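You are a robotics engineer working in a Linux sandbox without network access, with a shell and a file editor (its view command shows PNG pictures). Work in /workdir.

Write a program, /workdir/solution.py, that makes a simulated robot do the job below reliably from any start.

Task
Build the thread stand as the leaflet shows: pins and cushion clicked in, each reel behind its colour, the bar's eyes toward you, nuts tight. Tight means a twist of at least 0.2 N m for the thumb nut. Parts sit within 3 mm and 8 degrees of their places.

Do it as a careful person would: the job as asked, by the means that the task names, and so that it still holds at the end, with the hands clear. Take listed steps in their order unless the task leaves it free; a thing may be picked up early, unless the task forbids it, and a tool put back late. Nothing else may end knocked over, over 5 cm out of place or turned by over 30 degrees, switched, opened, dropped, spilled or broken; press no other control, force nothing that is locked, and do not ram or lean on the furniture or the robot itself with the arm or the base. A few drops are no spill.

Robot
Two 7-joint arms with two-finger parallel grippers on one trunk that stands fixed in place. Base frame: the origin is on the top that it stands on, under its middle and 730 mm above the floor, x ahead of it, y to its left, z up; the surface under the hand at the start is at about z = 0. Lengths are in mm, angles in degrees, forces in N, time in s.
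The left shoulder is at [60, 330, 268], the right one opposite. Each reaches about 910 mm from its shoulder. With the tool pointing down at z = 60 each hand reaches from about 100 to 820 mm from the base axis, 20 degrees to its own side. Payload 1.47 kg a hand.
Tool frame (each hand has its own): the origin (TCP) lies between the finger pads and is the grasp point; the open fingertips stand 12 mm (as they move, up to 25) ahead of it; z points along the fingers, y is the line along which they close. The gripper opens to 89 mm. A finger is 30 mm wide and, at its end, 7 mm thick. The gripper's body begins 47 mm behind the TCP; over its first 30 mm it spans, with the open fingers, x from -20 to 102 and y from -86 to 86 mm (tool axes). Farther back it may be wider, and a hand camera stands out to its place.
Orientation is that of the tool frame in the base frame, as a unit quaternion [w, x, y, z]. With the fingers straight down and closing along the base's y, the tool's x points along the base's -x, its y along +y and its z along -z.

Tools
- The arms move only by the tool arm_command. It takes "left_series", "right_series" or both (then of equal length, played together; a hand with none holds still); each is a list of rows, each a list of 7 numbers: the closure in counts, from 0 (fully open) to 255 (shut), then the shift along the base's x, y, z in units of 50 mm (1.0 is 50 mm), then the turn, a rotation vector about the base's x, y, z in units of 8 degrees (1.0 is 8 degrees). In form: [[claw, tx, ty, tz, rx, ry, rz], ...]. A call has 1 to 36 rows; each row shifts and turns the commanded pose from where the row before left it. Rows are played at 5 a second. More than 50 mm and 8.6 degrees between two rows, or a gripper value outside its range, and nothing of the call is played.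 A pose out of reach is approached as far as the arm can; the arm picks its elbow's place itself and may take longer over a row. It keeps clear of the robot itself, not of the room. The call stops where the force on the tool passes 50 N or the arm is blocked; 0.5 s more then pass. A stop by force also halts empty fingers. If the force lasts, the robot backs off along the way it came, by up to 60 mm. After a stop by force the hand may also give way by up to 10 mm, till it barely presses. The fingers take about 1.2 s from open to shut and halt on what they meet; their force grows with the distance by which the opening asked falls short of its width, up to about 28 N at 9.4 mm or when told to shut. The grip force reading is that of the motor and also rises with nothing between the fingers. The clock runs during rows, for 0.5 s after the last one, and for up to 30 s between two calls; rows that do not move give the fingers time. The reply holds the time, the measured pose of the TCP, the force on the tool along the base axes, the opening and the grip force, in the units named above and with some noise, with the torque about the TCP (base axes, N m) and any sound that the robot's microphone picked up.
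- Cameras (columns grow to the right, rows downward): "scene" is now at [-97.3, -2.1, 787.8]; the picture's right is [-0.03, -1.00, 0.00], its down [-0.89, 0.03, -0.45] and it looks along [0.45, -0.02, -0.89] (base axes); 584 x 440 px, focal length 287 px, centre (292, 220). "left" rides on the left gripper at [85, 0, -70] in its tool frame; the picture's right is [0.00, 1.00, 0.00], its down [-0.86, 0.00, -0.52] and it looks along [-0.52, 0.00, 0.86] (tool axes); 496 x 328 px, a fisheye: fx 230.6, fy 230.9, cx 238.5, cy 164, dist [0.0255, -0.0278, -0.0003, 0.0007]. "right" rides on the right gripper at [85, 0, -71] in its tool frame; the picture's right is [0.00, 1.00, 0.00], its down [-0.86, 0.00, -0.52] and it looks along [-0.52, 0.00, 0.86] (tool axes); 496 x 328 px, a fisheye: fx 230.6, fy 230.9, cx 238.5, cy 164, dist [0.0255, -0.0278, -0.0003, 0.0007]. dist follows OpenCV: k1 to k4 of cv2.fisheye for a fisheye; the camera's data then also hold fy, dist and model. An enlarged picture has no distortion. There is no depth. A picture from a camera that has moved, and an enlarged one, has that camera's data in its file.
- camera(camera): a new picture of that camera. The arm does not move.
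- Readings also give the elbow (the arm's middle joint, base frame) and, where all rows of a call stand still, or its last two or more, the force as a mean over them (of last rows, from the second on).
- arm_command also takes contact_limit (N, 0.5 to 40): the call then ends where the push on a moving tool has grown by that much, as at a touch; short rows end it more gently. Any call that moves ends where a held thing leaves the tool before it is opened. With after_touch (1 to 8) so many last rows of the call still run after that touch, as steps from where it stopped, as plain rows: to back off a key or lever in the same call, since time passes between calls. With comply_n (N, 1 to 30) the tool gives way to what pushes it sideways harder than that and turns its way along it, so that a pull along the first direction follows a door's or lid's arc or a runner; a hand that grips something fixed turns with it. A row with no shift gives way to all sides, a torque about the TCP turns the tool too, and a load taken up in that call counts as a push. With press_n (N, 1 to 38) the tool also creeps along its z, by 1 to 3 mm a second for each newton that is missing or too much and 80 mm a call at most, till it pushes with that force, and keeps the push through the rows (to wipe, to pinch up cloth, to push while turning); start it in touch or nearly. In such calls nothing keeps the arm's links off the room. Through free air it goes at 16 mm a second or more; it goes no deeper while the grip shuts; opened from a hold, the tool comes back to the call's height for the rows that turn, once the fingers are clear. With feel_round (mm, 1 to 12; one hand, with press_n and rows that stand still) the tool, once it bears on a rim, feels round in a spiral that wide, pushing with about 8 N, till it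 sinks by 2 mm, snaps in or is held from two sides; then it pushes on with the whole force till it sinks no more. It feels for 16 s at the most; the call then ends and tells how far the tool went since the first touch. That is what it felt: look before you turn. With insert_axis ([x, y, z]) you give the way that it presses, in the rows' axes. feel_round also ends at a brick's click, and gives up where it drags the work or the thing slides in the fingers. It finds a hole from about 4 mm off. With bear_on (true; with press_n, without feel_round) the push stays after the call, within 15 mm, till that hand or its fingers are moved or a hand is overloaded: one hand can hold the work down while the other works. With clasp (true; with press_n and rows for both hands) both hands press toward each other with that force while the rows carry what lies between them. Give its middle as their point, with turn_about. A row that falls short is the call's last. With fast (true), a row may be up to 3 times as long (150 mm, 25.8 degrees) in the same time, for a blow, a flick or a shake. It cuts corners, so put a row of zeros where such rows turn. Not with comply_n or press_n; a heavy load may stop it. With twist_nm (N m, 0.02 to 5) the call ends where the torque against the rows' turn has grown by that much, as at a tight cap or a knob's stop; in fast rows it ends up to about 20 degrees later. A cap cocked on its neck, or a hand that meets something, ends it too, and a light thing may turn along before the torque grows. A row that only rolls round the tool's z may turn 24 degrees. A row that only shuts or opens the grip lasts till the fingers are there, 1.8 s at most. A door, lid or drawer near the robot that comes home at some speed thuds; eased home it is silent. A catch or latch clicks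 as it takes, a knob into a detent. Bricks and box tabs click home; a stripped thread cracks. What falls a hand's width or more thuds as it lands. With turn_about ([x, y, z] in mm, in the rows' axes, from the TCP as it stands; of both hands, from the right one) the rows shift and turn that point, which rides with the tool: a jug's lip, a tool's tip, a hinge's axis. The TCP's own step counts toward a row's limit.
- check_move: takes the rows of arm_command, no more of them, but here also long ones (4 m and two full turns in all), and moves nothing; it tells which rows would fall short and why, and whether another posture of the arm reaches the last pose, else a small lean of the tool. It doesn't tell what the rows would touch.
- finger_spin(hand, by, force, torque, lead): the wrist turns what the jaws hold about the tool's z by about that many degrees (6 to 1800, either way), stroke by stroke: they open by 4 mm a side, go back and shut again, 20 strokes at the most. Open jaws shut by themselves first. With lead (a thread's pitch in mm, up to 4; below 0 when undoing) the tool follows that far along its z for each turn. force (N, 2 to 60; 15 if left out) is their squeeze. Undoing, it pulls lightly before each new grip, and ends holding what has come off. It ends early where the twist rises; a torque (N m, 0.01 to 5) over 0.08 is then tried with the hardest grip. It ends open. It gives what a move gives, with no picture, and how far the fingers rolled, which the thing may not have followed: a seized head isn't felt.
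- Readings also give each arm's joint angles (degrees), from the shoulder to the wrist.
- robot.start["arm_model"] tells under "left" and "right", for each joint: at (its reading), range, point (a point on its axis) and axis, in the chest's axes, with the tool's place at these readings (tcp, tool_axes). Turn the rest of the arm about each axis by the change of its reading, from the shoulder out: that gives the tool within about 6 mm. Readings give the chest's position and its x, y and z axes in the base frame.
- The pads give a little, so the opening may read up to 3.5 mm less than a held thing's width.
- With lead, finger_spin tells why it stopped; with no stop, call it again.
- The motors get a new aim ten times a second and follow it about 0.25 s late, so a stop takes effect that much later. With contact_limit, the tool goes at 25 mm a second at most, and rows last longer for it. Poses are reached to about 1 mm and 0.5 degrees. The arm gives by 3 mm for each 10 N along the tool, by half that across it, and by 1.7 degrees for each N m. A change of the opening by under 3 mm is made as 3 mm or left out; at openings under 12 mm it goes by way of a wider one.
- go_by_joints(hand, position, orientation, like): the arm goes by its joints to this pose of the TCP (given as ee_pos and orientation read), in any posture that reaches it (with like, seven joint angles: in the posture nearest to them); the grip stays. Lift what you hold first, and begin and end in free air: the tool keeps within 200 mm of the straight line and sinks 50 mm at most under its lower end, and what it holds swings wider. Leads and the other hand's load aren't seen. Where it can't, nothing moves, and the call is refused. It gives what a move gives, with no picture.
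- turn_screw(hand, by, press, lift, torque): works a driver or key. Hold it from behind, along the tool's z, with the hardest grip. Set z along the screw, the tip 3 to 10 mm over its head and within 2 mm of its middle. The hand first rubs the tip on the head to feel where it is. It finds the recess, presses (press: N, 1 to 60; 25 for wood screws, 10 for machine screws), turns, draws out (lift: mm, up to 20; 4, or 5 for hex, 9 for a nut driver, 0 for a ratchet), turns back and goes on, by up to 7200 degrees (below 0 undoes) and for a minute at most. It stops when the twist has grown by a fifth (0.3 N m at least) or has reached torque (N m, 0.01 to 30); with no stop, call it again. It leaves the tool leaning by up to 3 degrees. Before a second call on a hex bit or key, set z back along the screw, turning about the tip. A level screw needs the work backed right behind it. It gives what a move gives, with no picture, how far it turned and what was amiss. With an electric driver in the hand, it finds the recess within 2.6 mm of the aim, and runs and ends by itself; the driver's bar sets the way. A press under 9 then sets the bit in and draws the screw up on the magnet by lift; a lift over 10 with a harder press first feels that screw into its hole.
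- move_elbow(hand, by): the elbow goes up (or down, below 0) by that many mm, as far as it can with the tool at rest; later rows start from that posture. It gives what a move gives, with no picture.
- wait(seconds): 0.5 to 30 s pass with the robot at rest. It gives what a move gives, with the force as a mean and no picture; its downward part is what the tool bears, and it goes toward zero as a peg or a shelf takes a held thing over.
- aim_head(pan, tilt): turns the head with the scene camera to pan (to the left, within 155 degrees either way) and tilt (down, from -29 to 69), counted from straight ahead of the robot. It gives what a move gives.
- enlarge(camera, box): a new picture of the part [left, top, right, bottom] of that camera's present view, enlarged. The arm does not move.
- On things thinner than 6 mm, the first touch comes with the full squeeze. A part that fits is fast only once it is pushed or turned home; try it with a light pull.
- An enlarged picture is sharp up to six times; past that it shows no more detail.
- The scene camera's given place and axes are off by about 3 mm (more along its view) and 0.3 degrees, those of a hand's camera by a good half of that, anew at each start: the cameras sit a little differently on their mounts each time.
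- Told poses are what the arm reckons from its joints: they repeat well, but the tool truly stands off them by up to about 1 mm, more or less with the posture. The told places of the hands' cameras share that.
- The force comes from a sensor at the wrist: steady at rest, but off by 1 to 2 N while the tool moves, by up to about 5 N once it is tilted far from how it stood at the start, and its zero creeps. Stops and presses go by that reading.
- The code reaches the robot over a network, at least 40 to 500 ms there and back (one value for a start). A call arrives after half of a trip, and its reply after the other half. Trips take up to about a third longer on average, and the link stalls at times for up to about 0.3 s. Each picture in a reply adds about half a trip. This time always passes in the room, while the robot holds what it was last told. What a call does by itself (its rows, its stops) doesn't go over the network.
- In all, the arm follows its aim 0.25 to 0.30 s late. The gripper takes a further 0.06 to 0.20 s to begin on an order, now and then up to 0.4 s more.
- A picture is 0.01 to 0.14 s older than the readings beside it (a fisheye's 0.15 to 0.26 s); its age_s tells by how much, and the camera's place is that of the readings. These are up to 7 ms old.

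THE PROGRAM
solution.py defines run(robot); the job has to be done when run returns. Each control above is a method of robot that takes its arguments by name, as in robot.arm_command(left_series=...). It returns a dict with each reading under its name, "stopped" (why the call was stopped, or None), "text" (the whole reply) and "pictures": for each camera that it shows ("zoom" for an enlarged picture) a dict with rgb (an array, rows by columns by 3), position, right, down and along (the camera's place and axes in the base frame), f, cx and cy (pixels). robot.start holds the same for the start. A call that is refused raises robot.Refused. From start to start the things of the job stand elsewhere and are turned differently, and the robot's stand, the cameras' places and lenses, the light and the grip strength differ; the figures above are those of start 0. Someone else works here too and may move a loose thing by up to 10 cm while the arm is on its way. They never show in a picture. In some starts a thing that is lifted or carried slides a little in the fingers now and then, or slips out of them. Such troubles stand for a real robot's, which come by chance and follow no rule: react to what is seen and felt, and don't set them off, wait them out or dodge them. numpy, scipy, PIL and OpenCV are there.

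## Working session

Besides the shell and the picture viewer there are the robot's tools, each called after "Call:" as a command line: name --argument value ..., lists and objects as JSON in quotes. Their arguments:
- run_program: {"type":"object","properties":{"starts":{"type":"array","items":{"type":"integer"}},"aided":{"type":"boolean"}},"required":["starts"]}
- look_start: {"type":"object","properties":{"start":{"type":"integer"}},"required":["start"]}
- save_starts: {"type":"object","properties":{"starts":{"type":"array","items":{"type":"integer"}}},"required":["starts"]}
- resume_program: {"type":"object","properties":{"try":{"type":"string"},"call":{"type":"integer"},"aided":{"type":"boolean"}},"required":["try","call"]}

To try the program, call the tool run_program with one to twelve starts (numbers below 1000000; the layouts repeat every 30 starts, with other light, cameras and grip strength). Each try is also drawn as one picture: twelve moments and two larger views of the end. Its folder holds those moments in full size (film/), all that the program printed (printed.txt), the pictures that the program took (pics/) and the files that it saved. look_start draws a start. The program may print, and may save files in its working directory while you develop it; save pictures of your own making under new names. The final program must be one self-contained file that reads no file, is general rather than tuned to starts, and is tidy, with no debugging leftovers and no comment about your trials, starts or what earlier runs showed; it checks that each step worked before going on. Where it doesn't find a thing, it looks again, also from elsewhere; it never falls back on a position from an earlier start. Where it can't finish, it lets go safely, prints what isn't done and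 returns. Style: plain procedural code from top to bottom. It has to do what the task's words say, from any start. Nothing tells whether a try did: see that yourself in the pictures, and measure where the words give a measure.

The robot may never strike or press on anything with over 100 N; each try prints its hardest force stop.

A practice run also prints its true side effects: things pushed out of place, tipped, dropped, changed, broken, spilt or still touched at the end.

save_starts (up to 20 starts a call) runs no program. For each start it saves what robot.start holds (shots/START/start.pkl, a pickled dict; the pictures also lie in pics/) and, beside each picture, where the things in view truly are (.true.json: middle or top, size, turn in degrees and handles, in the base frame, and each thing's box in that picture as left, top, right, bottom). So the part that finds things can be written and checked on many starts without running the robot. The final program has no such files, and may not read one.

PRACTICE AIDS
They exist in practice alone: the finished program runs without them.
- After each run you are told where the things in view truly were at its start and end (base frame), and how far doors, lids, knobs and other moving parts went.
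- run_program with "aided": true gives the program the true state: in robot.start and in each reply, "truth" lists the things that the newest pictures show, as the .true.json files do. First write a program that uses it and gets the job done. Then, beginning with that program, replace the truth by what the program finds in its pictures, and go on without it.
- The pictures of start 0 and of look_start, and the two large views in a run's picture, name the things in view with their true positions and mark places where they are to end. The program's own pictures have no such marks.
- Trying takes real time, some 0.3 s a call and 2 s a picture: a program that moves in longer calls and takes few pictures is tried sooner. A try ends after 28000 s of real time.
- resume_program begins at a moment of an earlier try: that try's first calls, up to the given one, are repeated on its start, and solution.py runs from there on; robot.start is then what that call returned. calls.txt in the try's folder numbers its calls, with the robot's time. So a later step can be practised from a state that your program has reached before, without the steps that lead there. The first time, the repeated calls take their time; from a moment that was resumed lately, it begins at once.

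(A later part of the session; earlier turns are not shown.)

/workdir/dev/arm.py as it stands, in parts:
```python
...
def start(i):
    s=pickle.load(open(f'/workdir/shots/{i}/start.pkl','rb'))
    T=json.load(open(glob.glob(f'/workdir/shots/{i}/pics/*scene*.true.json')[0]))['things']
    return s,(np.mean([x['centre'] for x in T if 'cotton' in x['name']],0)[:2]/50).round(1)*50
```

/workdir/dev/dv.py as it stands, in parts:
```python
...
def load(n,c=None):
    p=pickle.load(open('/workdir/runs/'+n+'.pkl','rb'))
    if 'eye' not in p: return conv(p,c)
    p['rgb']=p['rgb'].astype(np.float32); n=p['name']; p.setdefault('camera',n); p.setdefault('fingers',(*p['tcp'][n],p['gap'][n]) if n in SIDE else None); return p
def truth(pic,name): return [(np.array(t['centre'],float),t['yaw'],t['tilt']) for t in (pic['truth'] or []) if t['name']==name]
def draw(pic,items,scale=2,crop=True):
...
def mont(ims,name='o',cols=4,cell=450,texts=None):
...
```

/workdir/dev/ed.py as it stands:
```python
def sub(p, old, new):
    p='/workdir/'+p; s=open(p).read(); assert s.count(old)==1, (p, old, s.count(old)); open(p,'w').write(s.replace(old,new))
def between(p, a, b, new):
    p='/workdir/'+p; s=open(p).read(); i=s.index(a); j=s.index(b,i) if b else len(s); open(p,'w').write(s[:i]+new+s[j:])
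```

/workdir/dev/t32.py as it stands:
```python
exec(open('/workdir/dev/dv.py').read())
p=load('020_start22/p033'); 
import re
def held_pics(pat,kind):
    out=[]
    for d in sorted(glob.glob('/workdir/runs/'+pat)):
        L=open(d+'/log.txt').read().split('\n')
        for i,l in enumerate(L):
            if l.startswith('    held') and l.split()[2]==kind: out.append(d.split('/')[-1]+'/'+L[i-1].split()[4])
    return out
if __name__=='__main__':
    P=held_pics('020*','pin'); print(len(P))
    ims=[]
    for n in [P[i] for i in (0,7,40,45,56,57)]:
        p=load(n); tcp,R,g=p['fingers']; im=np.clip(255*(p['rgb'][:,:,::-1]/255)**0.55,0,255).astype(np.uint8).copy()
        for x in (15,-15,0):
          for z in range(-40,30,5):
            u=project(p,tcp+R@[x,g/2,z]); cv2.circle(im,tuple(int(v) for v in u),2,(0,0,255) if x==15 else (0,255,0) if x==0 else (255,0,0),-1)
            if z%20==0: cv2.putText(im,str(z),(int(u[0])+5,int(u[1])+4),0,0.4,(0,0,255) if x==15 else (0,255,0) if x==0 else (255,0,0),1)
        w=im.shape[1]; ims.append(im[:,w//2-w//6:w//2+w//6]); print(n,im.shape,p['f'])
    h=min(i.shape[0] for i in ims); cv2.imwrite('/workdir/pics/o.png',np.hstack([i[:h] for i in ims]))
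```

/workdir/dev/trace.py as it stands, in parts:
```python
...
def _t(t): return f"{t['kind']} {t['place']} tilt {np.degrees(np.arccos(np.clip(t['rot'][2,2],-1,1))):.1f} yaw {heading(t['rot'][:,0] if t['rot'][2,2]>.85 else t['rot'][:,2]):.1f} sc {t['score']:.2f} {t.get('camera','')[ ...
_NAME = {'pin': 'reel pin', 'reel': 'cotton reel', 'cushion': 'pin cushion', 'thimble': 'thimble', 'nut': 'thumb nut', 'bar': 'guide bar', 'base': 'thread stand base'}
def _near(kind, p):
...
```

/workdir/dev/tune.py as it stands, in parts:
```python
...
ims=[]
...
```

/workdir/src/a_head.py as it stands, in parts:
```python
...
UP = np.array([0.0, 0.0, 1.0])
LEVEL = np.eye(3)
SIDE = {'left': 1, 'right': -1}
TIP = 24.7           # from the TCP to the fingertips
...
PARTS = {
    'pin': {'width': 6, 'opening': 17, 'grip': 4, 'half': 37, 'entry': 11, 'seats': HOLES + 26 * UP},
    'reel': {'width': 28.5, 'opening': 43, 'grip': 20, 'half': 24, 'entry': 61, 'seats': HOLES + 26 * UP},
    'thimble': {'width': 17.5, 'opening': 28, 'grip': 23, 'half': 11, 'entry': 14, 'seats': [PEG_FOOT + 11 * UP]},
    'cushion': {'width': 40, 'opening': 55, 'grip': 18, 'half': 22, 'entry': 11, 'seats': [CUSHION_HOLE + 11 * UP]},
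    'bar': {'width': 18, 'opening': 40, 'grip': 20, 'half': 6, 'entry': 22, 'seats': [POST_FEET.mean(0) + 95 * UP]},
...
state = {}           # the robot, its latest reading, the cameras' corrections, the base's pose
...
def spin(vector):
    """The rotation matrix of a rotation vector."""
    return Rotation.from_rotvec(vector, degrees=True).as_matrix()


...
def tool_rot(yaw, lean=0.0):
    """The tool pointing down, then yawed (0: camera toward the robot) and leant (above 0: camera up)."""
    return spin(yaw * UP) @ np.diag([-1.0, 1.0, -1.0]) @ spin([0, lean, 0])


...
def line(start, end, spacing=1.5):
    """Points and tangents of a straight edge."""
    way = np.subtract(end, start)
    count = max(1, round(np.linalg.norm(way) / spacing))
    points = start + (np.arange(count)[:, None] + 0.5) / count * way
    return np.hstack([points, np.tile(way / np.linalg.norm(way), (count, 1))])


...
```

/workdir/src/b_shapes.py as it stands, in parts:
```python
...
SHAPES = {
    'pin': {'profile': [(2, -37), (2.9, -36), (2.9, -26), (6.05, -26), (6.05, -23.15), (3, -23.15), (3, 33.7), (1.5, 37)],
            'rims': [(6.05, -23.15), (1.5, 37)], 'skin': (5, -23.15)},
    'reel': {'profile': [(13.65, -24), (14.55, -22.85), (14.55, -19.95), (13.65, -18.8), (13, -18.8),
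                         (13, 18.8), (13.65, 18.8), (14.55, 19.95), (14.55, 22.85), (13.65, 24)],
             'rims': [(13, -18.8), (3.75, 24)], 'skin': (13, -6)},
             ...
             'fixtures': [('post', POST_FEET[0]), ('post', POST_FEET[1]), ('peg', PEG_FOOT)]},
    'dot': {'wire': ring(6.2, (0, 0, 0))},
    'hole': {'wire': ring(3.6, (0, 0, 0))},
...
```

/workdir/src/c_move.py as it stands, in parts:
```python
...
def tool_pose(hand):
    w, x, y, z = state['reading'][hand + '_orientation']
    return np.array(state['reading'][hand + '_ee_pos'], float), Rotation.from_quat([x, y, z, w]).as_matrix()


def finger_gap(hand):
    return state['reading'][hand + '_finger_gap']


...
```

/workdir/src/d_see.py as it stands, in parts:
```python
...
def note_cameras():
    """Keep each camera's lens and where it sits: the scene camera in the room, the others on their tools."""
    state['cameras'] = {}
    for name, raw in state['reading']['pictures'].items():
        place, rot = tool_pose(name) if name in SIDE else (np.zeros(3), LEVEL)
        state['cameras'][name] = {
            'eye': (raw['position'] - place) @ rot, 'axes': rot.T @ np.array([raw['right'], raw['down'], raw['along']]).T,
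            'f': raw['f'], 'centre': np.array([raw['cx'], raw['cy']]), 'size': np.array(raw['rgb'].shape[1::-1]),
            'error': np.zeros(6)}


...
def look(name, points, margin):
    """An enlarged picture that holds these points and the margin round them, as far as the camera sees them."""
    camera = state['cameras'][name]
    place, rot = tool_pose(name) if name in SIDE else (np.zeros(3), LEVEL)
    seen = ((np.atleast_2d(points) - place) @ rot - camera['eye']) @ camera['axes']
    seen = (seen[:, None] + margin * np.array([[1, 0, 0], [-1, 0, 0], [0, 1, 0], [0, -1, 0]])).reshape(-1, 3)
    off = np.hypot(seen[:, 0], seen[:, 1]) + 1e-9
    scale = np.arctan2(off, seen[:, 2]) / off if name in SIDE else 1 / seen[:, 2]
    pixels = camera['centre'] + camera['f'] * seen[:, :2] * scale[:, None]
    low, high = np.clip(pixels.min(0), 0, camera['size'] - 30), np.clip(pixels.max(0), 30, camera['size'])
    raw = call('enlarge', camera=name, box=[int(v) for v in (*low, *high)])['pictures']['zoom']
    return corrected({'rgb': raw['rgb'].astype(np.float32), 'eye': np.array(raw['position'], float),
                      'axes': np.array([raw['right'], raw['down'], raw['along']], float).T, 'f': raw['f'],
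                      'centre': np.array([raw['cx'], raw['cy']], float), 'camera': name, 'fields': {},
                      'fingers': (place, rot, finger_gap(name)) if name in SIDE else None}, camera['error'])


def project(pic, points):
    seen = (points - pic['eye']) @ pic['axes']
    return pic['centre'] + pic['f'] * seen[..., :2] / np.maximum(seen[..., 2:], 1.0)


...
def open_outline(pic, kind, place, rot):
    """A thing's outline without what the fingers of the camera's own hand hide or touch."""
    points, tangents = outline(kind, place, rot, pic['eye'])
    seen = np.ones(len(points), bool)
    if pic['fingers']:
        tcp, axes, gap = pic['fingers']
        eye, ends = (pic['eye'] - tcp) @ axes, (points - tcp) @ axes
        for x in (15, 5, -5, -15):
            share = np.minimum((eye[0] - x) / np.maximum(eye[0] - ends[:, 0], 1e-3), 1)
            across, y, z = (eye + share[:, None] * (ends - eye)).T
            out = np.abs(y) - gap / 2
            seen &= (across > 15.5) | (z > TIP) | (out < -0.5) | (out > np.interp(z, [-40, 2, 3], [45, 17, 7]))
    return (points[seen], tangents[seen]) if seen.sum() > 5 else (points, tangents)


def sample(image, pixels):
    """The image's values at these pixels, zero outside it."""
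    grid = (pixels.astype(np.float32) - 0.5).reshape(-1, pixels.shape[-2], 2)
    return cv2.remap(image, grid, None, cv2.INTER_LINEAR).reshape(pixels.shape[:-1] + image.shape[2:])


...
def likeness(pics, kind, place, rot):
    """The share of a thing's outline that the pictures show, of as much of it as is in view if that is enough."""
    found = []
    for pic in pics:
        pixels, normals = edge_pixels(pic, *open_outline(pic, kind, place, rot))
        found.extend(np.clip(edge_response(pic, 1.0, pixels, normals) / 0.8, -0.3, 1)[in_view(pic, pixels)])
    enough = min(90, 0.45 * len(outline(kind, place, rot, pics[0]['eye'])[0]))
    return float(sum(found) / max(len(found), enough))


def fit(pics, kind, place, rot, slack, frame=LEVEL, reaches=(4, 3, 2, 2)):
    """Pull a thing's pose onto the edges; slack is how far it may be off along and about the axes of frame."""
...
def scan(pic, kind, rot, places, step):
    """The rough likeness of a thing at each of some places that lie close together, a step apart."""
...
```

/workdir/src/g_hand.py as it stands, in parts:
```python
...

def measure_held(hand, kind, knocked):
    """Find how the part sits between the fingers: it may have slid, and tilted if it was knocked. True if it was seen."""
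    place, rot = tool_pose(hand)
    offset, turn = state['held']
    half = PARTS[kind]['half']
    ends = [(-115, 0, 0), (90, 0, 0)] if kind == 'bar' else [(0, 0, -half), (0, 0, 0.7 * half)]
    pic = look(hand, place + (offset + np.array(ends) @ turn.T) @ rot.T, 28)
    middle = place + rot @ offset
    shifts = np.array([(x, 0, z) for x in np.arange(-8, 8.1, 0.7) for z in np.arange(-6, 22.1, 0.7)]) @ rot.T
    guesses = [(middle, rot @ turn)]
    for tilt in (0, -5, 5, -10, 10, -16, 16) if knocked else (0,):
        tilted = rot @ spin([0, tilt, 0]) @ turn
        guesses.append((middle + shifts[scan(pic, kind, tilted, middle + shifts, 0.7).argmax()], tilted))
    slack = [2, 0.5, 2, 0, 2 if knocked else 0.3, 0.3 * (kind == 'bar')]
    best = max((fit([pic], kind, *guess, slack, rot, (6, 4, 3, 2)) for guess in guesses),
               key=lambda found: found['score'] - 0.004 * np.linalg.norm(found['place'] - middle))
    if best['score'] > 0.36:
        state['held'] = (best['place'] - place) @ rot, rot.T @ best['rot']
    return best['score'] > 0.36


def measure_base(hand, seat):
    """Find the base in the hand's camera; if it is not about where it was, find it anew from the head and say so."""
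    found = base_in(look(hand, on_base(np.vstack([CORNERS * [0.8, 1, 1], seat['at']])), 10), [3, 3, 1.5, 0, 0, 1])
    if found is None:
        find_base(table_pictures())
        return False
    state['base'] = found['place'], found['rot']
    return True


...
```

View /workdir/pics/o.png

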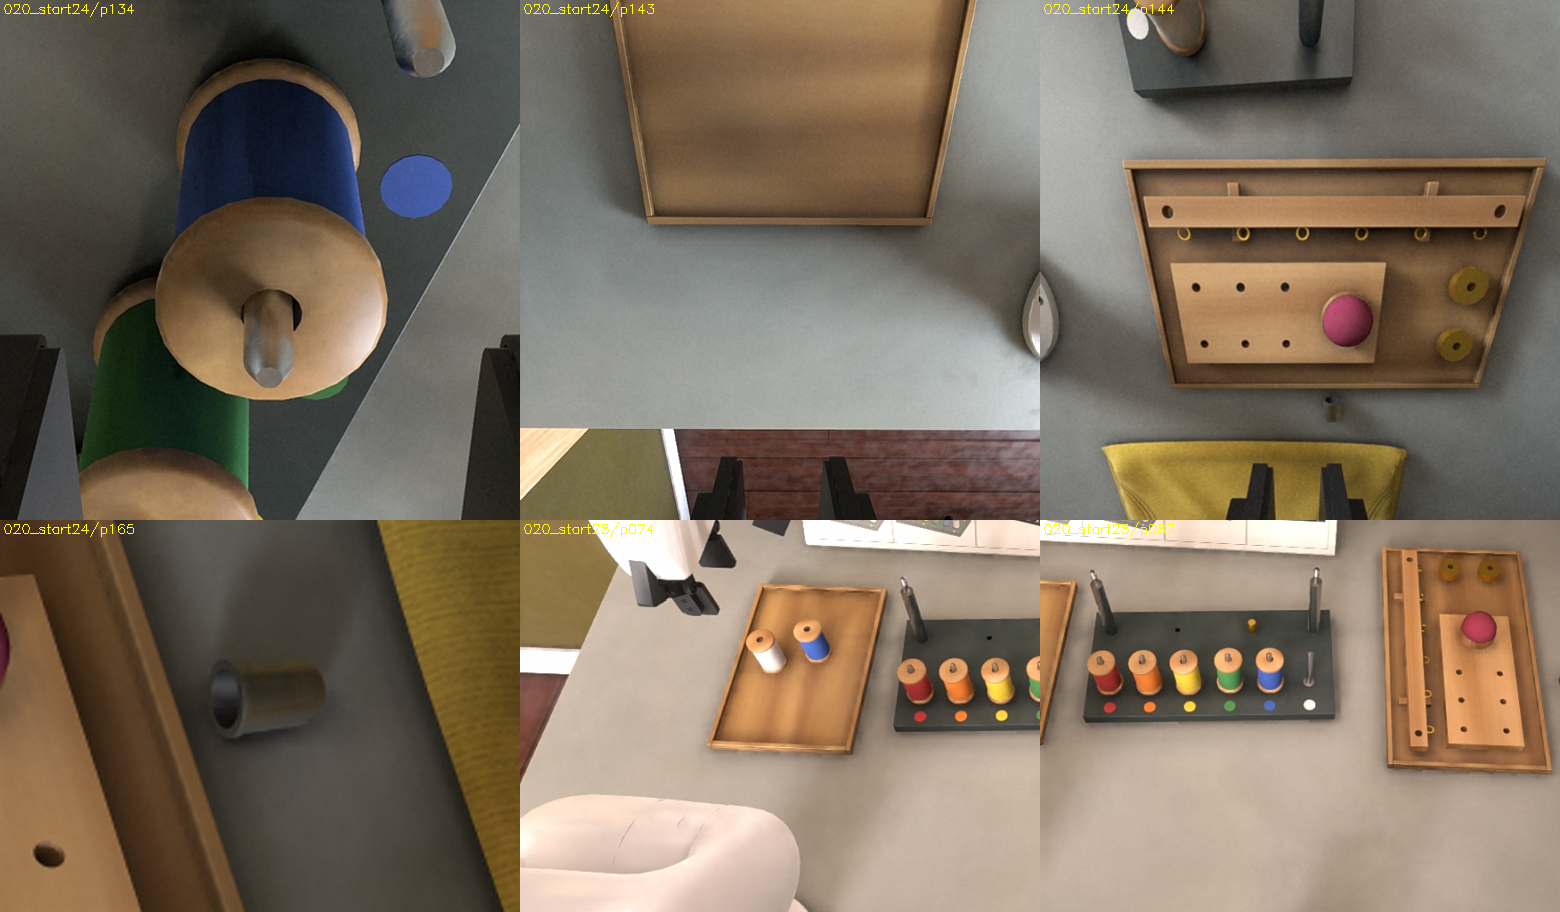

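```bash
cd /workdir; sed -i "s/L\[i-1\].split()\[4\]/L[i-1].split()[-1]/" dev/t32.py; python dev/t32.py
```

```text
77
020_start0/p032 (496, 496, 3) 467.0
020_start16/p033 (496, 496, 3) 499.0
020_start19/p062 (496, 496, 3) 496.7
020_start19/p078 (496, 496, 3) 499.0
020_start24/p044 (496, 496, 3) 489.9
020_start24/p046 (496, 496, 3) 489.9
```

View /workdir/pics/o.png

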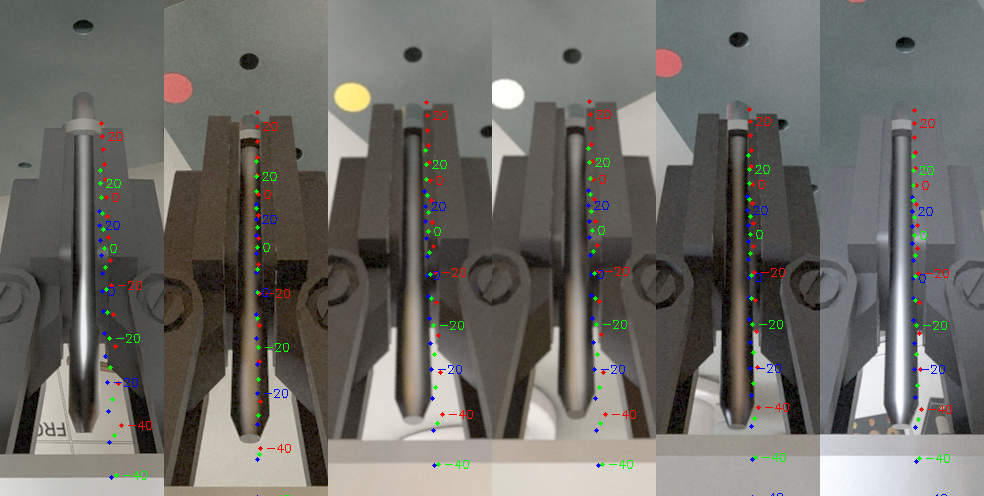

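```bash
cd /workdir; cat > dev/t33.py <<'E'
__name__='x'; exec(open('/workdir/dev/t32.py').read())
P=held_pics('020*','pin'); ims=[]
for n in [P[i] for i in (0,45,57,70)]:
    p=load(n); tcp,R,g=p['fingers']
    Y,Z=np.meshgrid(np.arange(-25,25,0.125),np.arange(35,-30,-0.125))
    pts=tcp+np.stack([15+0*Y,Y,Z],-1)@R.T
    im=sample(p['rgb'],project(p,pts))[:,:,::-1]; im=np.clip(300*(im/255)**0.55,0,255).astype(np.uint8).copy()
    for y in range(-20,21,5): cv2.line(im,(int((y+25)*8),0),(int((y+25)*8),8 if y else 30),(0,0,255),1)
    for z in range(-25,35,5): cv2.line(im,(0,int((35-z)*8)),(12,int((35-z)*8)),(0,0,255),1); cv2.putText(im,str(z),(14,int((35-z)*8)+4),0,0.4,(0,0,255),1)
    ims.append(im); print(n,g)
cv2.imwrite('/workdir/pics/o.png',np.hstack(ims))
E
python dev/t33.py
```

```text
020_start0/p032 6.0
020_start19/p078 6.0
020_start24/p046 6.0
020_start28/p033 5.5
```

View /workdir/pics/o.png

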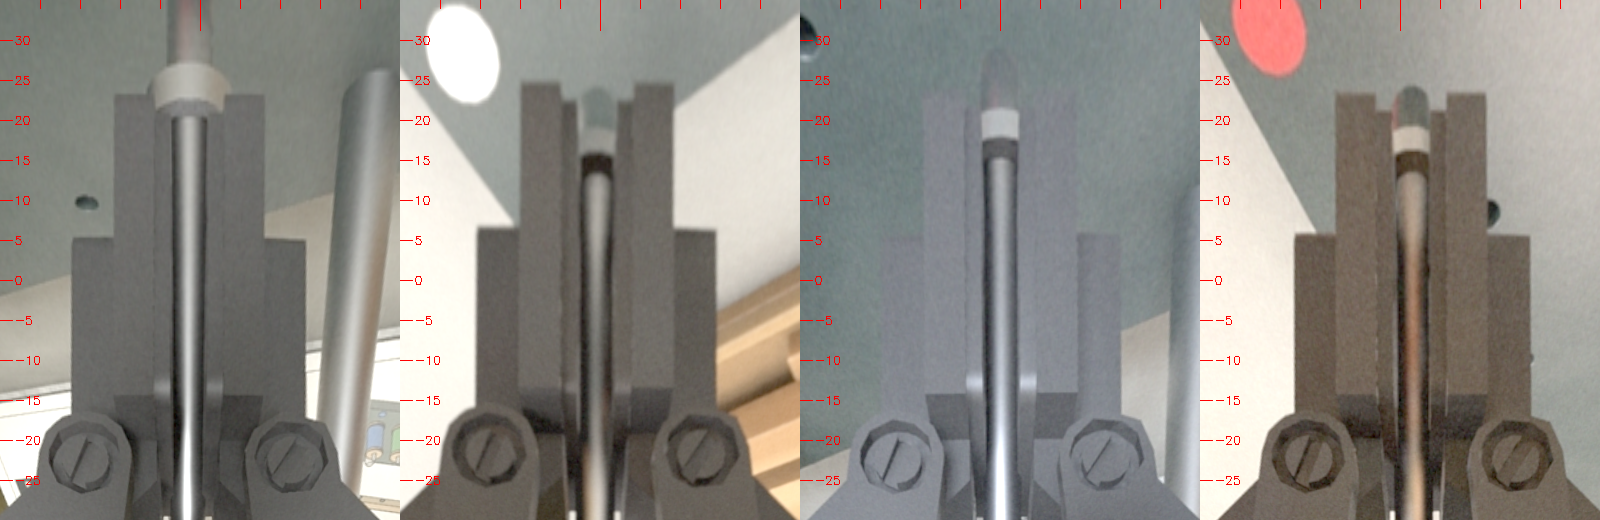

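```bash
cd /workdir; cat > dev/t34.py <<'E'
__name__='x'; exec(open('/workdir/dev/t32.py').read())
P=held_pics('020*','cushion'); ims=[]; tx=[]; print(P)
for n in P[:3]+P[-2:]:
    p=load(n); tcp,R,g=p['fingers']
    T=truth(p,'pin cushion')[0]
    f=fit([p],'cushion',T[0],LEVEL,[2,2,2,0,0,0],R,(6,4,3,2))
    ims.append(draw(p,[f],2)); tx.append(f"{n[4:]} {f['score']:.2f} {((f['place']-T[0])@R).round(1)}")
p=load('020_start19/p148'); T=truth(p,'pin cushion')[0]; f=fit([p],'cushion',T[0],LEVEL,[2,2,2,0,0,0],LEVEL,(6,4,3,2)); ims.append(draw(p,[f],2)); tx.append(f"{f['score']:.2f} {(f['place']-T[0]).round(1)}")
mont(ims,cols=3,cell=520,texts=tx)
E
python dev/t34.py
```

```text
['020_start0/p099', '020_start19/p150', '020_start19/p151', '020_start19/p159', '020_start19/p160', '020_start22/p084', '020_start28/p135']
```

View /workdir/pics/o.png

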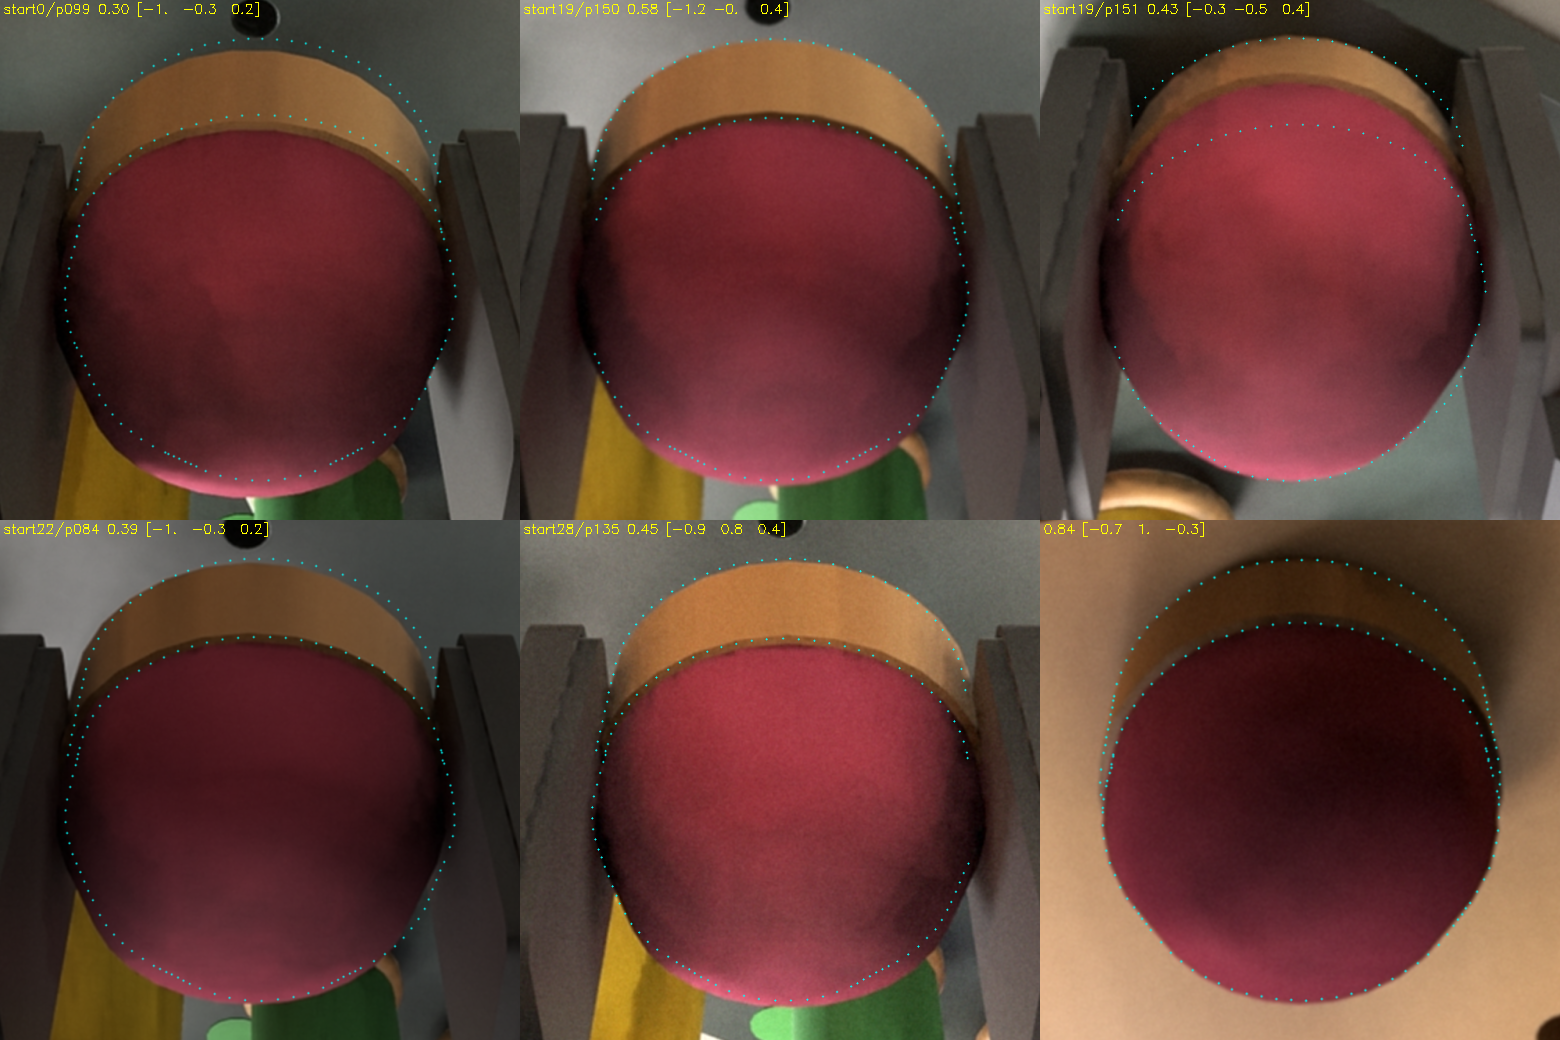

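```bash
cd /workdir; cp -r src src_020; cat > dev/t35.py <<'E'
__name__='x'; exec(open('/workdir/dev/t32.py').read())
P=held_pics('020*','cushion'); ims=[]; tx=[]
for n in P[:2]+P[-2:]:
    p=load(n); tcp,R,g=p['fingers']
    T=truth(p,'pin cushion')[0]
    f=fit([p],'cushion',T[0],LEVEL,[2,2,2,0,0,0],R,(20,12,8,6,4,3,2))
    ims.append(draw(p,[f],2)); tx.append(f"{n[4:]} {f['score']:.2f} {((f['place']-T[0])@R).round(1)}"); print(tx[-1],((f['place']-tcp)@R), p['f'])
mont(ims,cols=4,cell=420,texts=tx)
E
python dev/t35.py; sed -n 1,40p dev/tune.py
```

```text
start0/p099 0.66 [-0.9 -1.1 -2.2] [ 0.84 -0.69 16.78] 723.5
start19/p150 0.72 [-0.5 -0.2 -0.9] [ 1.17 -0.93 16.92] 719.9
start22/p084 0.69 [-1.1 -1.2 -0.5] [-0.52 -0.67 16.62] 720.5
start28/p135 0.70 [ 0.   1.3 -1.5] [-0.28  1.02 17.11] 723.5
exec(open('/workdir/dev/dv.py').read())
cal=pickle.load(open('/workdir/dev/cal.pkl','rb')); cr=cal['010_start16','r'][3:9]; cl=cal['010_start16','l'][3:9]
def up(p): p['eye']=p['eye']+[0,0,1.0]; return p
P=lambda a:[up(load(f'016_start15/p{i:03d}')) for i in range(a,a+3)]
O=lambda n,c=cr: up(load(n,c))
state['base']=load('016_start15/p034')['base']
def reel(v):
    R,r,t,c,h,c2=v
    return {'profile':[(R-c,-24),(R,-24+c2),(R,-24+t-c2),(R-c,-24+t),(r,-24+t),(r,24-t),(R-c,24-t),(R,24-t+c2),(R,24-c2),(R-c,24)],'rims':[(r,-24+t),(h,24)]}
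def pin(v):
    R,r,zc,zt,rt=v
    return {'profile':[(2,-37),(2.9,-36),(2.9,-26),(R,-26),(R,zc),(r,zc),(r,zt),(rt,37)],'rims':[(R,zc),(rt,37)]}
def cushion(v):
    R,z0,z1,r,r2,z2,r3,z3,r4=v
    return {'profile':[(2.9,-22),(2.9,z0),(R,z0),(R,z1),(r,z1),(r2,z2),(r3,z3),(r4,22)],'rims':[(r,z1)]}
def thimble(v):
    R,z1,r1,r2,z2,r3,z3,rt=v
    return {'profile':[(R,-11),(R,z1),(r1,z1+1),(r2,z2),(r3,z3),(rt,11)],'rims':[(rt,11)]}
def nut(v):
    R,z0,z1,h=v
    return {'profile':[(6,-8),(6,z0),(R,z0),(R,z1)],'rims':[(R,z1),(h,z1)]}
def post(v):
    R,zs,r,zt,rt=v
    return {'profile':[(R,0),(R,zs),(r,zs),(r,zt),(rt,111)],'rims':[(R,zs),(rt,111)]}
def peg(v):
    R,r1,z1,rt,zt=v
    return {'profile':[(R,0),(r1,z1),(rt,zt)],'rims':[(rt,zt)]}
J={'reel':(reel,[14.4,12.7,4.5,1,3.75,1],[(q,[275,223.3,30]) for q in P(19)]+[(O('009_start16/ra0',cl),[375,223,30]),(O('009_start16/rb0',cl),[375.5,224.5,30]),(O('009_start16/rb2',cl),[435.5,224,30])]),
'pin':(pin,[6,3,-24,33.5,1.5],[(q,[235,-265,45]) for q in P(22)]+[(O('007_start16/p0'),[300,-265,45]),(O('007_start16/p1'),[300,-265,45])]),
'cushion':(cushion,[20,-11,0.5,19.2,19,5,16.5,14,10],[(q,[319,-288,30]) for q in P(25)]+[(O('009_start16/c0'),[419.5,-288,30])]),
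'thimble':(thimble,[9,-9,8.6,8,5,7.3,8,5.4],[(q,[323.6,-401.3,11]) for q in P(28)]+[(O('011_start16/t0'),[391,-390,11]),(O('011_start16/t1'),[390.5,-391.5,149])]),
'nut':(nut,[13.1,-3,7,3.2],[(q,[414.6,-265.1,14]) for q in P(31)]+[(O('011_start16/n00'),[512,-264,14])]),
'post':(post,[6.5,89,3,109,2],[(q,on_base(POST_FEET[1])+[-.5,-.3,1]) for q in P(34)]),
'peg':(peg,[6,5.7,11,4,14],[(q,on_base(PEG_FOOT)+[0,-.5,1]) for q in P(37)])}
ims=[]
for kind in sys.argv[1:]:
    fn,v,obs=J[kind]; v=np.array(v,float); obs=[[q,np.array(p,float)] for q,p in obs]
    def sc(v,blur):
        SHAPES[kind]=fn(v); s=0
        for q,p in obs:
```

View /workdir/pics/o.png

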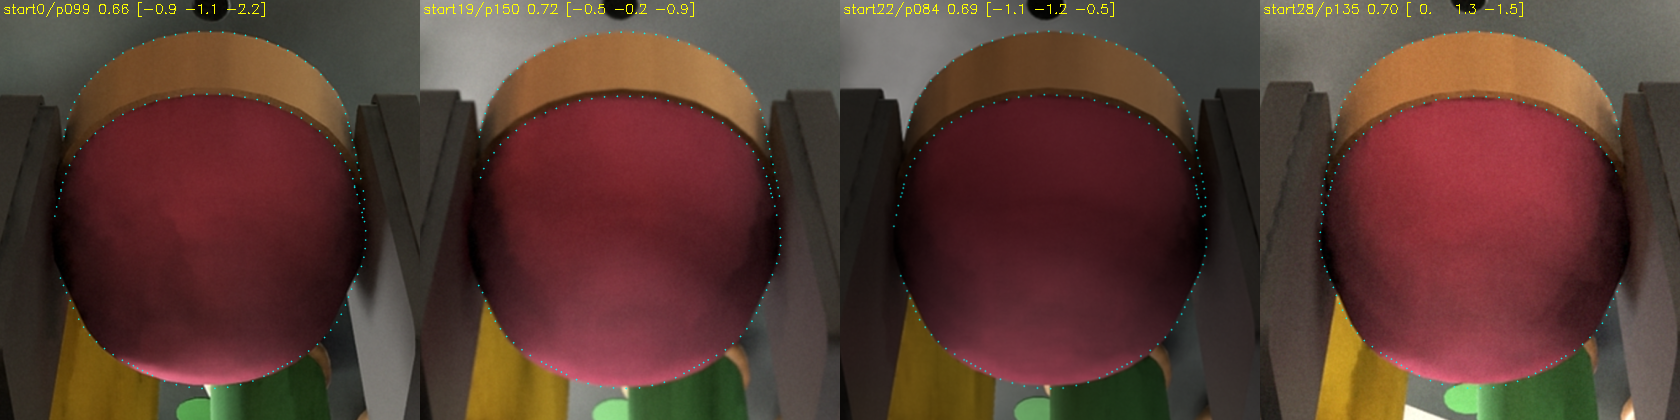

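```bash
cd /workdir; python - <<'E'
exec(open('dev/ed.py').read())
sub('src/b_shapes.py',"""    'dot': {'wire'""","""    'fingers': {'wire': np.vstack([line((15, side * y, low), (15, side * y, high), 1) for side in (-1, 1)
                                   for y, low, high in ((6.5, 7, 23), (11.8, -14, 5))])},
    'dot': {'wire'""")
sub('src/d_see.py',"""            'error': np.zeros(6)}""","""            'error': np.zeros(6), 'aside': np.zeros(3)}""")
sub('src/d_see.py',"""'fingers': (place, rot, finger_gap(name)) if name in SIDE else None}, camera['error'])""",
"""'fingers': (place + rot @ camera['aside'], rot, finger_gap(name)) if name in SIDE else None},
                     camera['error'])""")
sub('src/d_see.py',"""            seen &= (across > 15.5) | (z > TIP) | (out < -0.5) | (out > np.interp(z, [-40, 2, 3], [45, 17, 7]))""",
"""            seen &= ((across > 15.5) | (z > TIP) | (out < np.interp(z, [-30, -19, -18], [10, 3, -0.5]))
                     | (out > np.interp(z, [-40, -16, 6, 7], [45, 13, 13, 7])))""")
sub('src/d_see.py',"enough = min(90, 0.45 *","enough = min(90, 0.33 *")
between('src/g_hand.py',"def measure_held(","def measure_base(",'''def held_in(pic, kind, offset, turn):
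    """The likeliest pose of a held part in its hand's picture, if it may have slid down and tilted between the pads."""
    place, rot, _ = pic['fingers']
    guesses = []
    for tilt in (0, -5, 5, -11, 11, -18, 18):
        tilted = rot @ spin([0, tilt, 0]) @ turn
        for z in np.arange(max(offset[2] - 24, PARTS[kind]['grip'] - 12), TIP + PARTS[kind]['half'] - 6, 4):
            places = place + np.array([(x, 0, z + dz) for x in np.arange(-10, 10, 0.5) for dz in np.arange(0, 4, 0.5)]) @ rot.T
            scores = scan(pic, kind, tilted, places, 0.5)
            guesses.append((scores.max() - 0.003 * abs(tilt), places[scores.argmax()], tilted))
    guesses.sort(key=lambda guess: -guess[0])
    return max((fit([pic], kind, *guess[1:], [2, 0.2, 2, 0, 2, 0], rot, (10, 6, 4, 3, 2)) for guess in guesses[:6]),
               key=lambda found: found['score'])


def measure_held(hand, kind):
    """Find how the part sits between the fingers. It is taken to have slid or tilted only where the picture shows it."""
    place, rot = tool_pose(hand)
    offset, turn = state['held']
    half = PARTS[kind]['half']
    ends = [(-115, 0, 0), (90, 0, 0)] if kind == 'bar' else [(0, 0, -half), (0, 0, 0.7 * half)]
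    pic = look(hand, place + (offset + np.array(ends) @ turn.T) @ rot.T, 28)
    stayed = fit([pic], kind, place + rot @ offset, rot @ turn, [1, 0.2, 1, 0, 0.2, 0.3 * (kind == 'bar')], rot, (16, 10, 6, 4, 3, 2))
    moved = held_in(pic, kind, offset, turn)
    best = moved if moved['score'] > max(0.42, stayed['score'] + 0.07) else stayed
    if best['score'] > 0.36:
        state['held'] = (best['place'] - place) @ rot, rot.T @ best['rot']


''')
E
cat > dev/t36.py <<'E'
__name__='x'; exec(open('/workdir/dev/t32.py').read())
def fingers_y(p):
    tcp,R,g=p['fingers']; keep=SHAPES['fingers']
    SHAPES['fingers']={'wire': np.vstack([line((15,s*(y+g/2),lo),(15,s*(y+g/2),hi),1) for s in (-1,1) for y,lo,hi in ((6.5,7,23),(11.8,-14,5))])}
    f=max((fit([dict(p,fingers=None)],'fingers',tcp+R[:,1]*y,R,[0,2,0,0,0,0],R,(6,3,2)) for y in (-2,-1,0,1,2)),key=lambda f:f['score']); SHAPES['fingers']=keep
    return ((f['place']-tcp)@R)[1],f['score']
NAME={'pin':'reel pin','reel':'cotton reel','cushion':'pin cushion','thimble':'thimble','nut':'thumb nut','bar':'guide bar'}
kind=sys.argv[1]
for run in sys.argv[2:]:
    P=held_pics(run,kind)
    if not P: continue
    pics=[load(n) for n in P]; ys=np.array([fingers_y(p) for p in pics]); fy=np.median(ys[:,0]); print(run,'fingers',round(fy,2),'sd',ys[:,0].std().round(2),'min sc',ys[:,1].min().round(2))
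    for n,p in zip(P,pics):
        tcp,R,g=p['fingers']; p['fingers']=(tcp+R[:,1]*fy,R,g)
        T=truth(p,NAME[kind]); T=min(T,key=lambda t:np.linalg.norm(t[0]-tcp)) if T else (tcp,0,0)
        lean=np.degrees(np.arctan2(R[2,0],-R[2,2])); r0=tool_rot(0,lean)
        off=((PARTS[kind]['grip']-TIP)*-UP+r0@[-0.3*lean,0,TIP])@r0+[0,fy,0]; turn=r0.T
        if kind=='bar': turn=R.T@spin(T[1]*UP)
        t0=time.time()
        st=fit([p],kind,tcp+R@off,R@turn,[1,.2,1,0,.2,.3*(kind=='bar')],R,(16,10,6,4,3,2)); mv=held_in(p,kind,off,turn)
        use=mv['score']>max(.42,st['score']+.07); tl=lambda f: np.degrees(np.arctan2((R.T@f['rot'])[0,2],-(R.T@f['rot'])[2,2]))-lean
        b=mv if use else st; e=(b['place']-T[0])@R
        print(f"  {n[-4:]} T{((T[0]-tcp)@R).round(1)} t{T[2]} st {st['score']:.2f} mv {mv['score']:.2f} t{tl(mv):.0f} {'MOVED' if use else ''} err {e.round(1)} {'!!!' if np.abs(e).max()>2.2 else ''}".replace('  ',' ').replace('[ ','['), end=' |' if int(n[-3:])%4<2 else '\n')
    print()
E
time python dev/t36.py pin 020_start0 020_start16 020_start24
```

```text
020_start0 fingers -0.72 sd 0.5 min sc 0.48
 p032 T[-0.7 -0.6 6.7] t0 st 0.55 mv 0.56 t-1 err [0.8 -0.8 -2.5] !!! | p038 T[0.2 0.5 4.4] t0 st 0.69 mv 0.74 t0 err [-1.9 -0.9 0.5] 
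 p042 T[2. 0. 4.] t0 st 0.55 mv 0.51 t11 err [-1.9 -0.1 -0.2] 
 p057 T[-0.7 0.6 6.5] t1 st 0.75 mv 0.76 t1 err [-0.2 -1. -1.3]  | p061 T[1.5 -0.8 2.8] t0 st 0.69 mv 0.72 t-1 err [-1.5 -0.2 0.2]  | p063 T[1. -0.  3.4] t0 st 0.60 mv 0.53 t1 err [-1. -1. -0.2] 
 p067 T[0.1 0.3 5. ] t0 st 0.73 mv 0.73 t-3 err [-1. -1.2 -0.6] 

020_start16 fingers 1.48 sd 0.57 min sc 0.51
 p033 T[-0.2 0.  3.4] t0 st 0.83 mv 0.81 t-0 err [-0.4 1.7 0.9]  | p035 T[-0.3 0.4 3.9] t0 st 0.70 mv 0.57 t-0 err [-0.5 2.  0.4] 
 p037 T[-1.2 0.2 4.2] t0 st 0.71 mv 0.69 t-3 err [0.1 1.6 0.1]  | p039 T[-0.3 -0.7 3.9] t0 st 0.48 mv 0.32 t-4 err [-0.5 1.1 0.7] 
 p051 T[1.4 0. 2. ] t0 st 0.83 mv 0.84 t-1 err [-0.5 1.7 0.7] 
 p053 T[0.5 0.4 2. ] t0 st 0.71 mv 0.63 t-13 err [-0.3 1.6 0.5]  | p055 T[1.4 0.5 1.7] t0 st 0.69 mv 0.54 t-12 err [-1.5 1.3 0.5] 
 p057 T[1. -0.  1.9] t0 st 0.49 mv 0.50 t-1 err [-0.6 0.5 0.7]  | p061 T[1.5 -0.4 28. ] t6 st -0.04 mv 0.67 t5 MOVED err [-1.1 1.5 2.1]  | p062 T[0.5 0.6 25.5] t20 st 0.07 mv 0.51 t19 MOVED err [-2.5 1.1 1.8] !!!
 p064 T[0.5 0.1 25.4] t11 st 0.48 mv 0.70 t10 MOVED err [-2.1 1.3 2.2]  | p065 T[2.4 -0.6 17.3] t83 st 0.01 mv 0.44 t2 MOVED err [5.4 2.3 36. ] !!! | p091 T[1. -0.2 2.9] t0 st 0.71 mv 0.70 t-1 err [-0.4 1.9 0.4] 
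 p093 T[0.9 -0.  1.4] t0 st 0.72 mv 0.73 t-1 err [-0.5 1.7 0.9]  | p095 T[1.5 -0.4 1.7] t0 st 0.54 mv 0.41 t11 err [-0.8 1.3 1.1] 
 p097 T[1.4 0.8 1.9] t0 st 0.61 mv 0.62 t-1 err [-1.5 0.6 0.3]  | p121 T[-0.6 0.2 3.4] t0 st 0.71 mv 0.71 t-1 err [-0.  1.6 0.3]  | p123 T[0.2 0.3 3.1] t0 st 0.75 mv 0.49 t1 err [-1.1 1.6 -0. ] 
 p125 T[-0.4 -0.6 3.2] t0 st 0.47 mv 0.27 t-1 err [-0.4 1.2 0.1]  | p127 T[-1.2 0.  3.2] t0 st 0.67 mv 0.67 t-1 err [-0.6 1.2 0.1] 
 p128 T[-1.5 0.1 1.8] t2 st 0.30 mv 0.70 t-4 MOVED err [-2.2 1.5 1.2] !!! | p151 T[-0.6 0.3 4.4] t0 st 0.71 mv 0.72 t-1 err [-0.1 1.5 0.9] 
 p153 T[-1.  0.4 4.8] t0 st 0.65 mv 0.40 t11 err [-0.3 1.9 0.1]  | p155 T[-1.2 0.4 4.3] t0 st 0.62 mv 0.63 t-1 err [-0.3 0.9 0.7] 
 p156 T[-1.4 0.5 4.4] t2 st 0.49 mv 0.56 t-4 err [0.5 1. -0.9]  | p158 T[-1.2 -0.6 3.8] t1 st 0.35 mv 0.24 t-4 err [0.7 1.3 0. ] 
 p159 T[-1.3 -0.7 3.7] t1 st 0.41 mv 0.43 t5 err [0.4 1.6 0.2] 

020_start24 fingers 0.48 sd 0.35 min sc 0.46
 p044 T[0.5 -0.4 2.5] t0 st 0.76 mv 0.77 t-1 err [-1.2 0.7 0.6]  | p046 T[0.2 -0.1 2.2] t0 st 0.66 mv 0.70 t-1 err [-0.4 0.4 0.9] 
 p048 T[-1.1 -0.  3. ] t0 st 0.71 mv 0.79 t-1 MOVED err [0.4 1.1 0.9]  | p052 T[0.4 -0.2 3.2] t0 st 0.74 mv 0.75 t-1 err [-1.1 0.8 0.1]  | p054 T[-0.2 -0.3 2.6] t0 st 0.75 mv 0.74 t-1 err [0. 1. 0.7] 
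 p058 T[0.2 -0.5 3.1] t0 st 0.77 mv 0.78 t-1 err [-1.3 1.2 0.6] 
 p060 T[-1. -0.6 3.9] t0 st 0.56 mv 0.55 t-11 err [0. 2. 0.4]  | p064 T[0.2 -1.1 2.6] t0 st 0.79 mv 0.80 t-1 err [-0.7 1.7 0.7]  | p068 T[1. -0.5 3.9] t0 st 0.64 mv 0.50 t3 err [-0.4 1.4 0.6]  | p087 T[0.2 -0. 11.9] t2 st 0.14 mv 0.57 t-4 MOVED err [-2.7 0.6 2.1] !!!
 p089 T[0.5 0.8 11.6] t2 st 0.11 mv 0.46 t-4 MOVED err [-4.1 -0.1 2.9] !!! | p091 T[0.8 0.3 12.1] t2 st 0.11 mv 0.42 t-0 err [-0.2 0.2 -7.6] !!!
 p093 T[-0.7 -0.3 12.6] t2 st 0.12 mv 0.72 t-2 MOVED err [0.9 1.2 -0.2]  | p113 T[1.8 0.1 1.6] t0 st 0.71 mv 0.73 t-3 err [-1.6 0.4 1.3]  |
real	0m26.417s
user	0m26.254s
sys	0m0.296s
```

```bash
cd /workdir; cat > dev/t37.py <<'E'
__name__='x'; exec(open('/workdir/dev/t32.py').read())
exec(open('/workdir/dev/t36.py').read().split("NAME=")[0].split('\n',1)[1])
for n in held_pics('020_start16','pin')[:12]:
    p=load(n); tcp,R,g=p['fingers']; A=R.T@p['axes']
    u=project(p,tcp+R@[15,0,15])
    print(n[-4:],(p['eye']-tcp)@R, np.degrees(np.arcsin(A[1,2])).round(2), np.round(fingers_y(p),2), g, p['f'])
E
python dev/t37.py; python - <<'E'
import pickle
s=pickle.load(open('/workdir/shots/3/start.pkl','rb')); print(s['left_orientation'], s['left_ee_pos'], {k:v for k,v in s['pictures']['left'].items() if k!='rgb'})
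E
```

```text
p033 [ 85.6   1.7 -66.9] -0.18 [1.56 0.93] 6.1 499.0
p035 [ 85.41   2.39 -66.8 ] -0.16 [2.27 0.91] 6.1 499.0
p037 [ 84.87   1.7  -66.45] -0.23 [1.49 0.68] 6.1 499.0
p039 [ 85.34   0.31 -66.41] -0.25 [0.12 0.88] 6.1 499.0
p051 [ 85.71   1.78 -66.44] -0.19 [1.58 0.95] 6.1 501.2
p053 [ 85.2    1.91 -66.5 ] -0.21 [1.75 0.96] 6.1 501.2
p055 [ 84.9    1.72 -66.81] -0.15 [1.63 0.67] 6.1 501.2
p057 [ 85.12   0.46 -66.57] -0.32 [0.14 0.9 ] 6.1 501.2
p061 [ 85.27   1.45 -66.05] -0.21 [1.2  0.84] 5.6 499.0
p062 [ 85.56   1.85 -66.61] -0.08 [1.59 0.54] 5.6 598.1
p064 [ 85.34   1.54 -66.16] -0.16 [1.28 0.61] 5.6 685.8
p065 [ 85.61   1.38 -66.43] -0.14 [1.48 0.58] 5.6 676.3
[-0.001, 0.0, 1.0, 0.001] [368.2, 132.4, 329.4] {'position': array([283.8, 132.8, 399.2]), 'right': array([-1.5e-03,  1.0e+00, -1.0e-04]), 'down': array([0.8565, 0.0014, 0.5162]), 'along': array([ 5.162e-01,  7.000e-04, -8.565e-01]), 'f': 230.6, 'cx': 238.5, 'cy': 164.0, 'fy': 230.9, 'dist': array([ 0.0255, -0.0278, -0.0003,  0.0007]), 'model': 'fisheye', 'age_s': 0.213}
```

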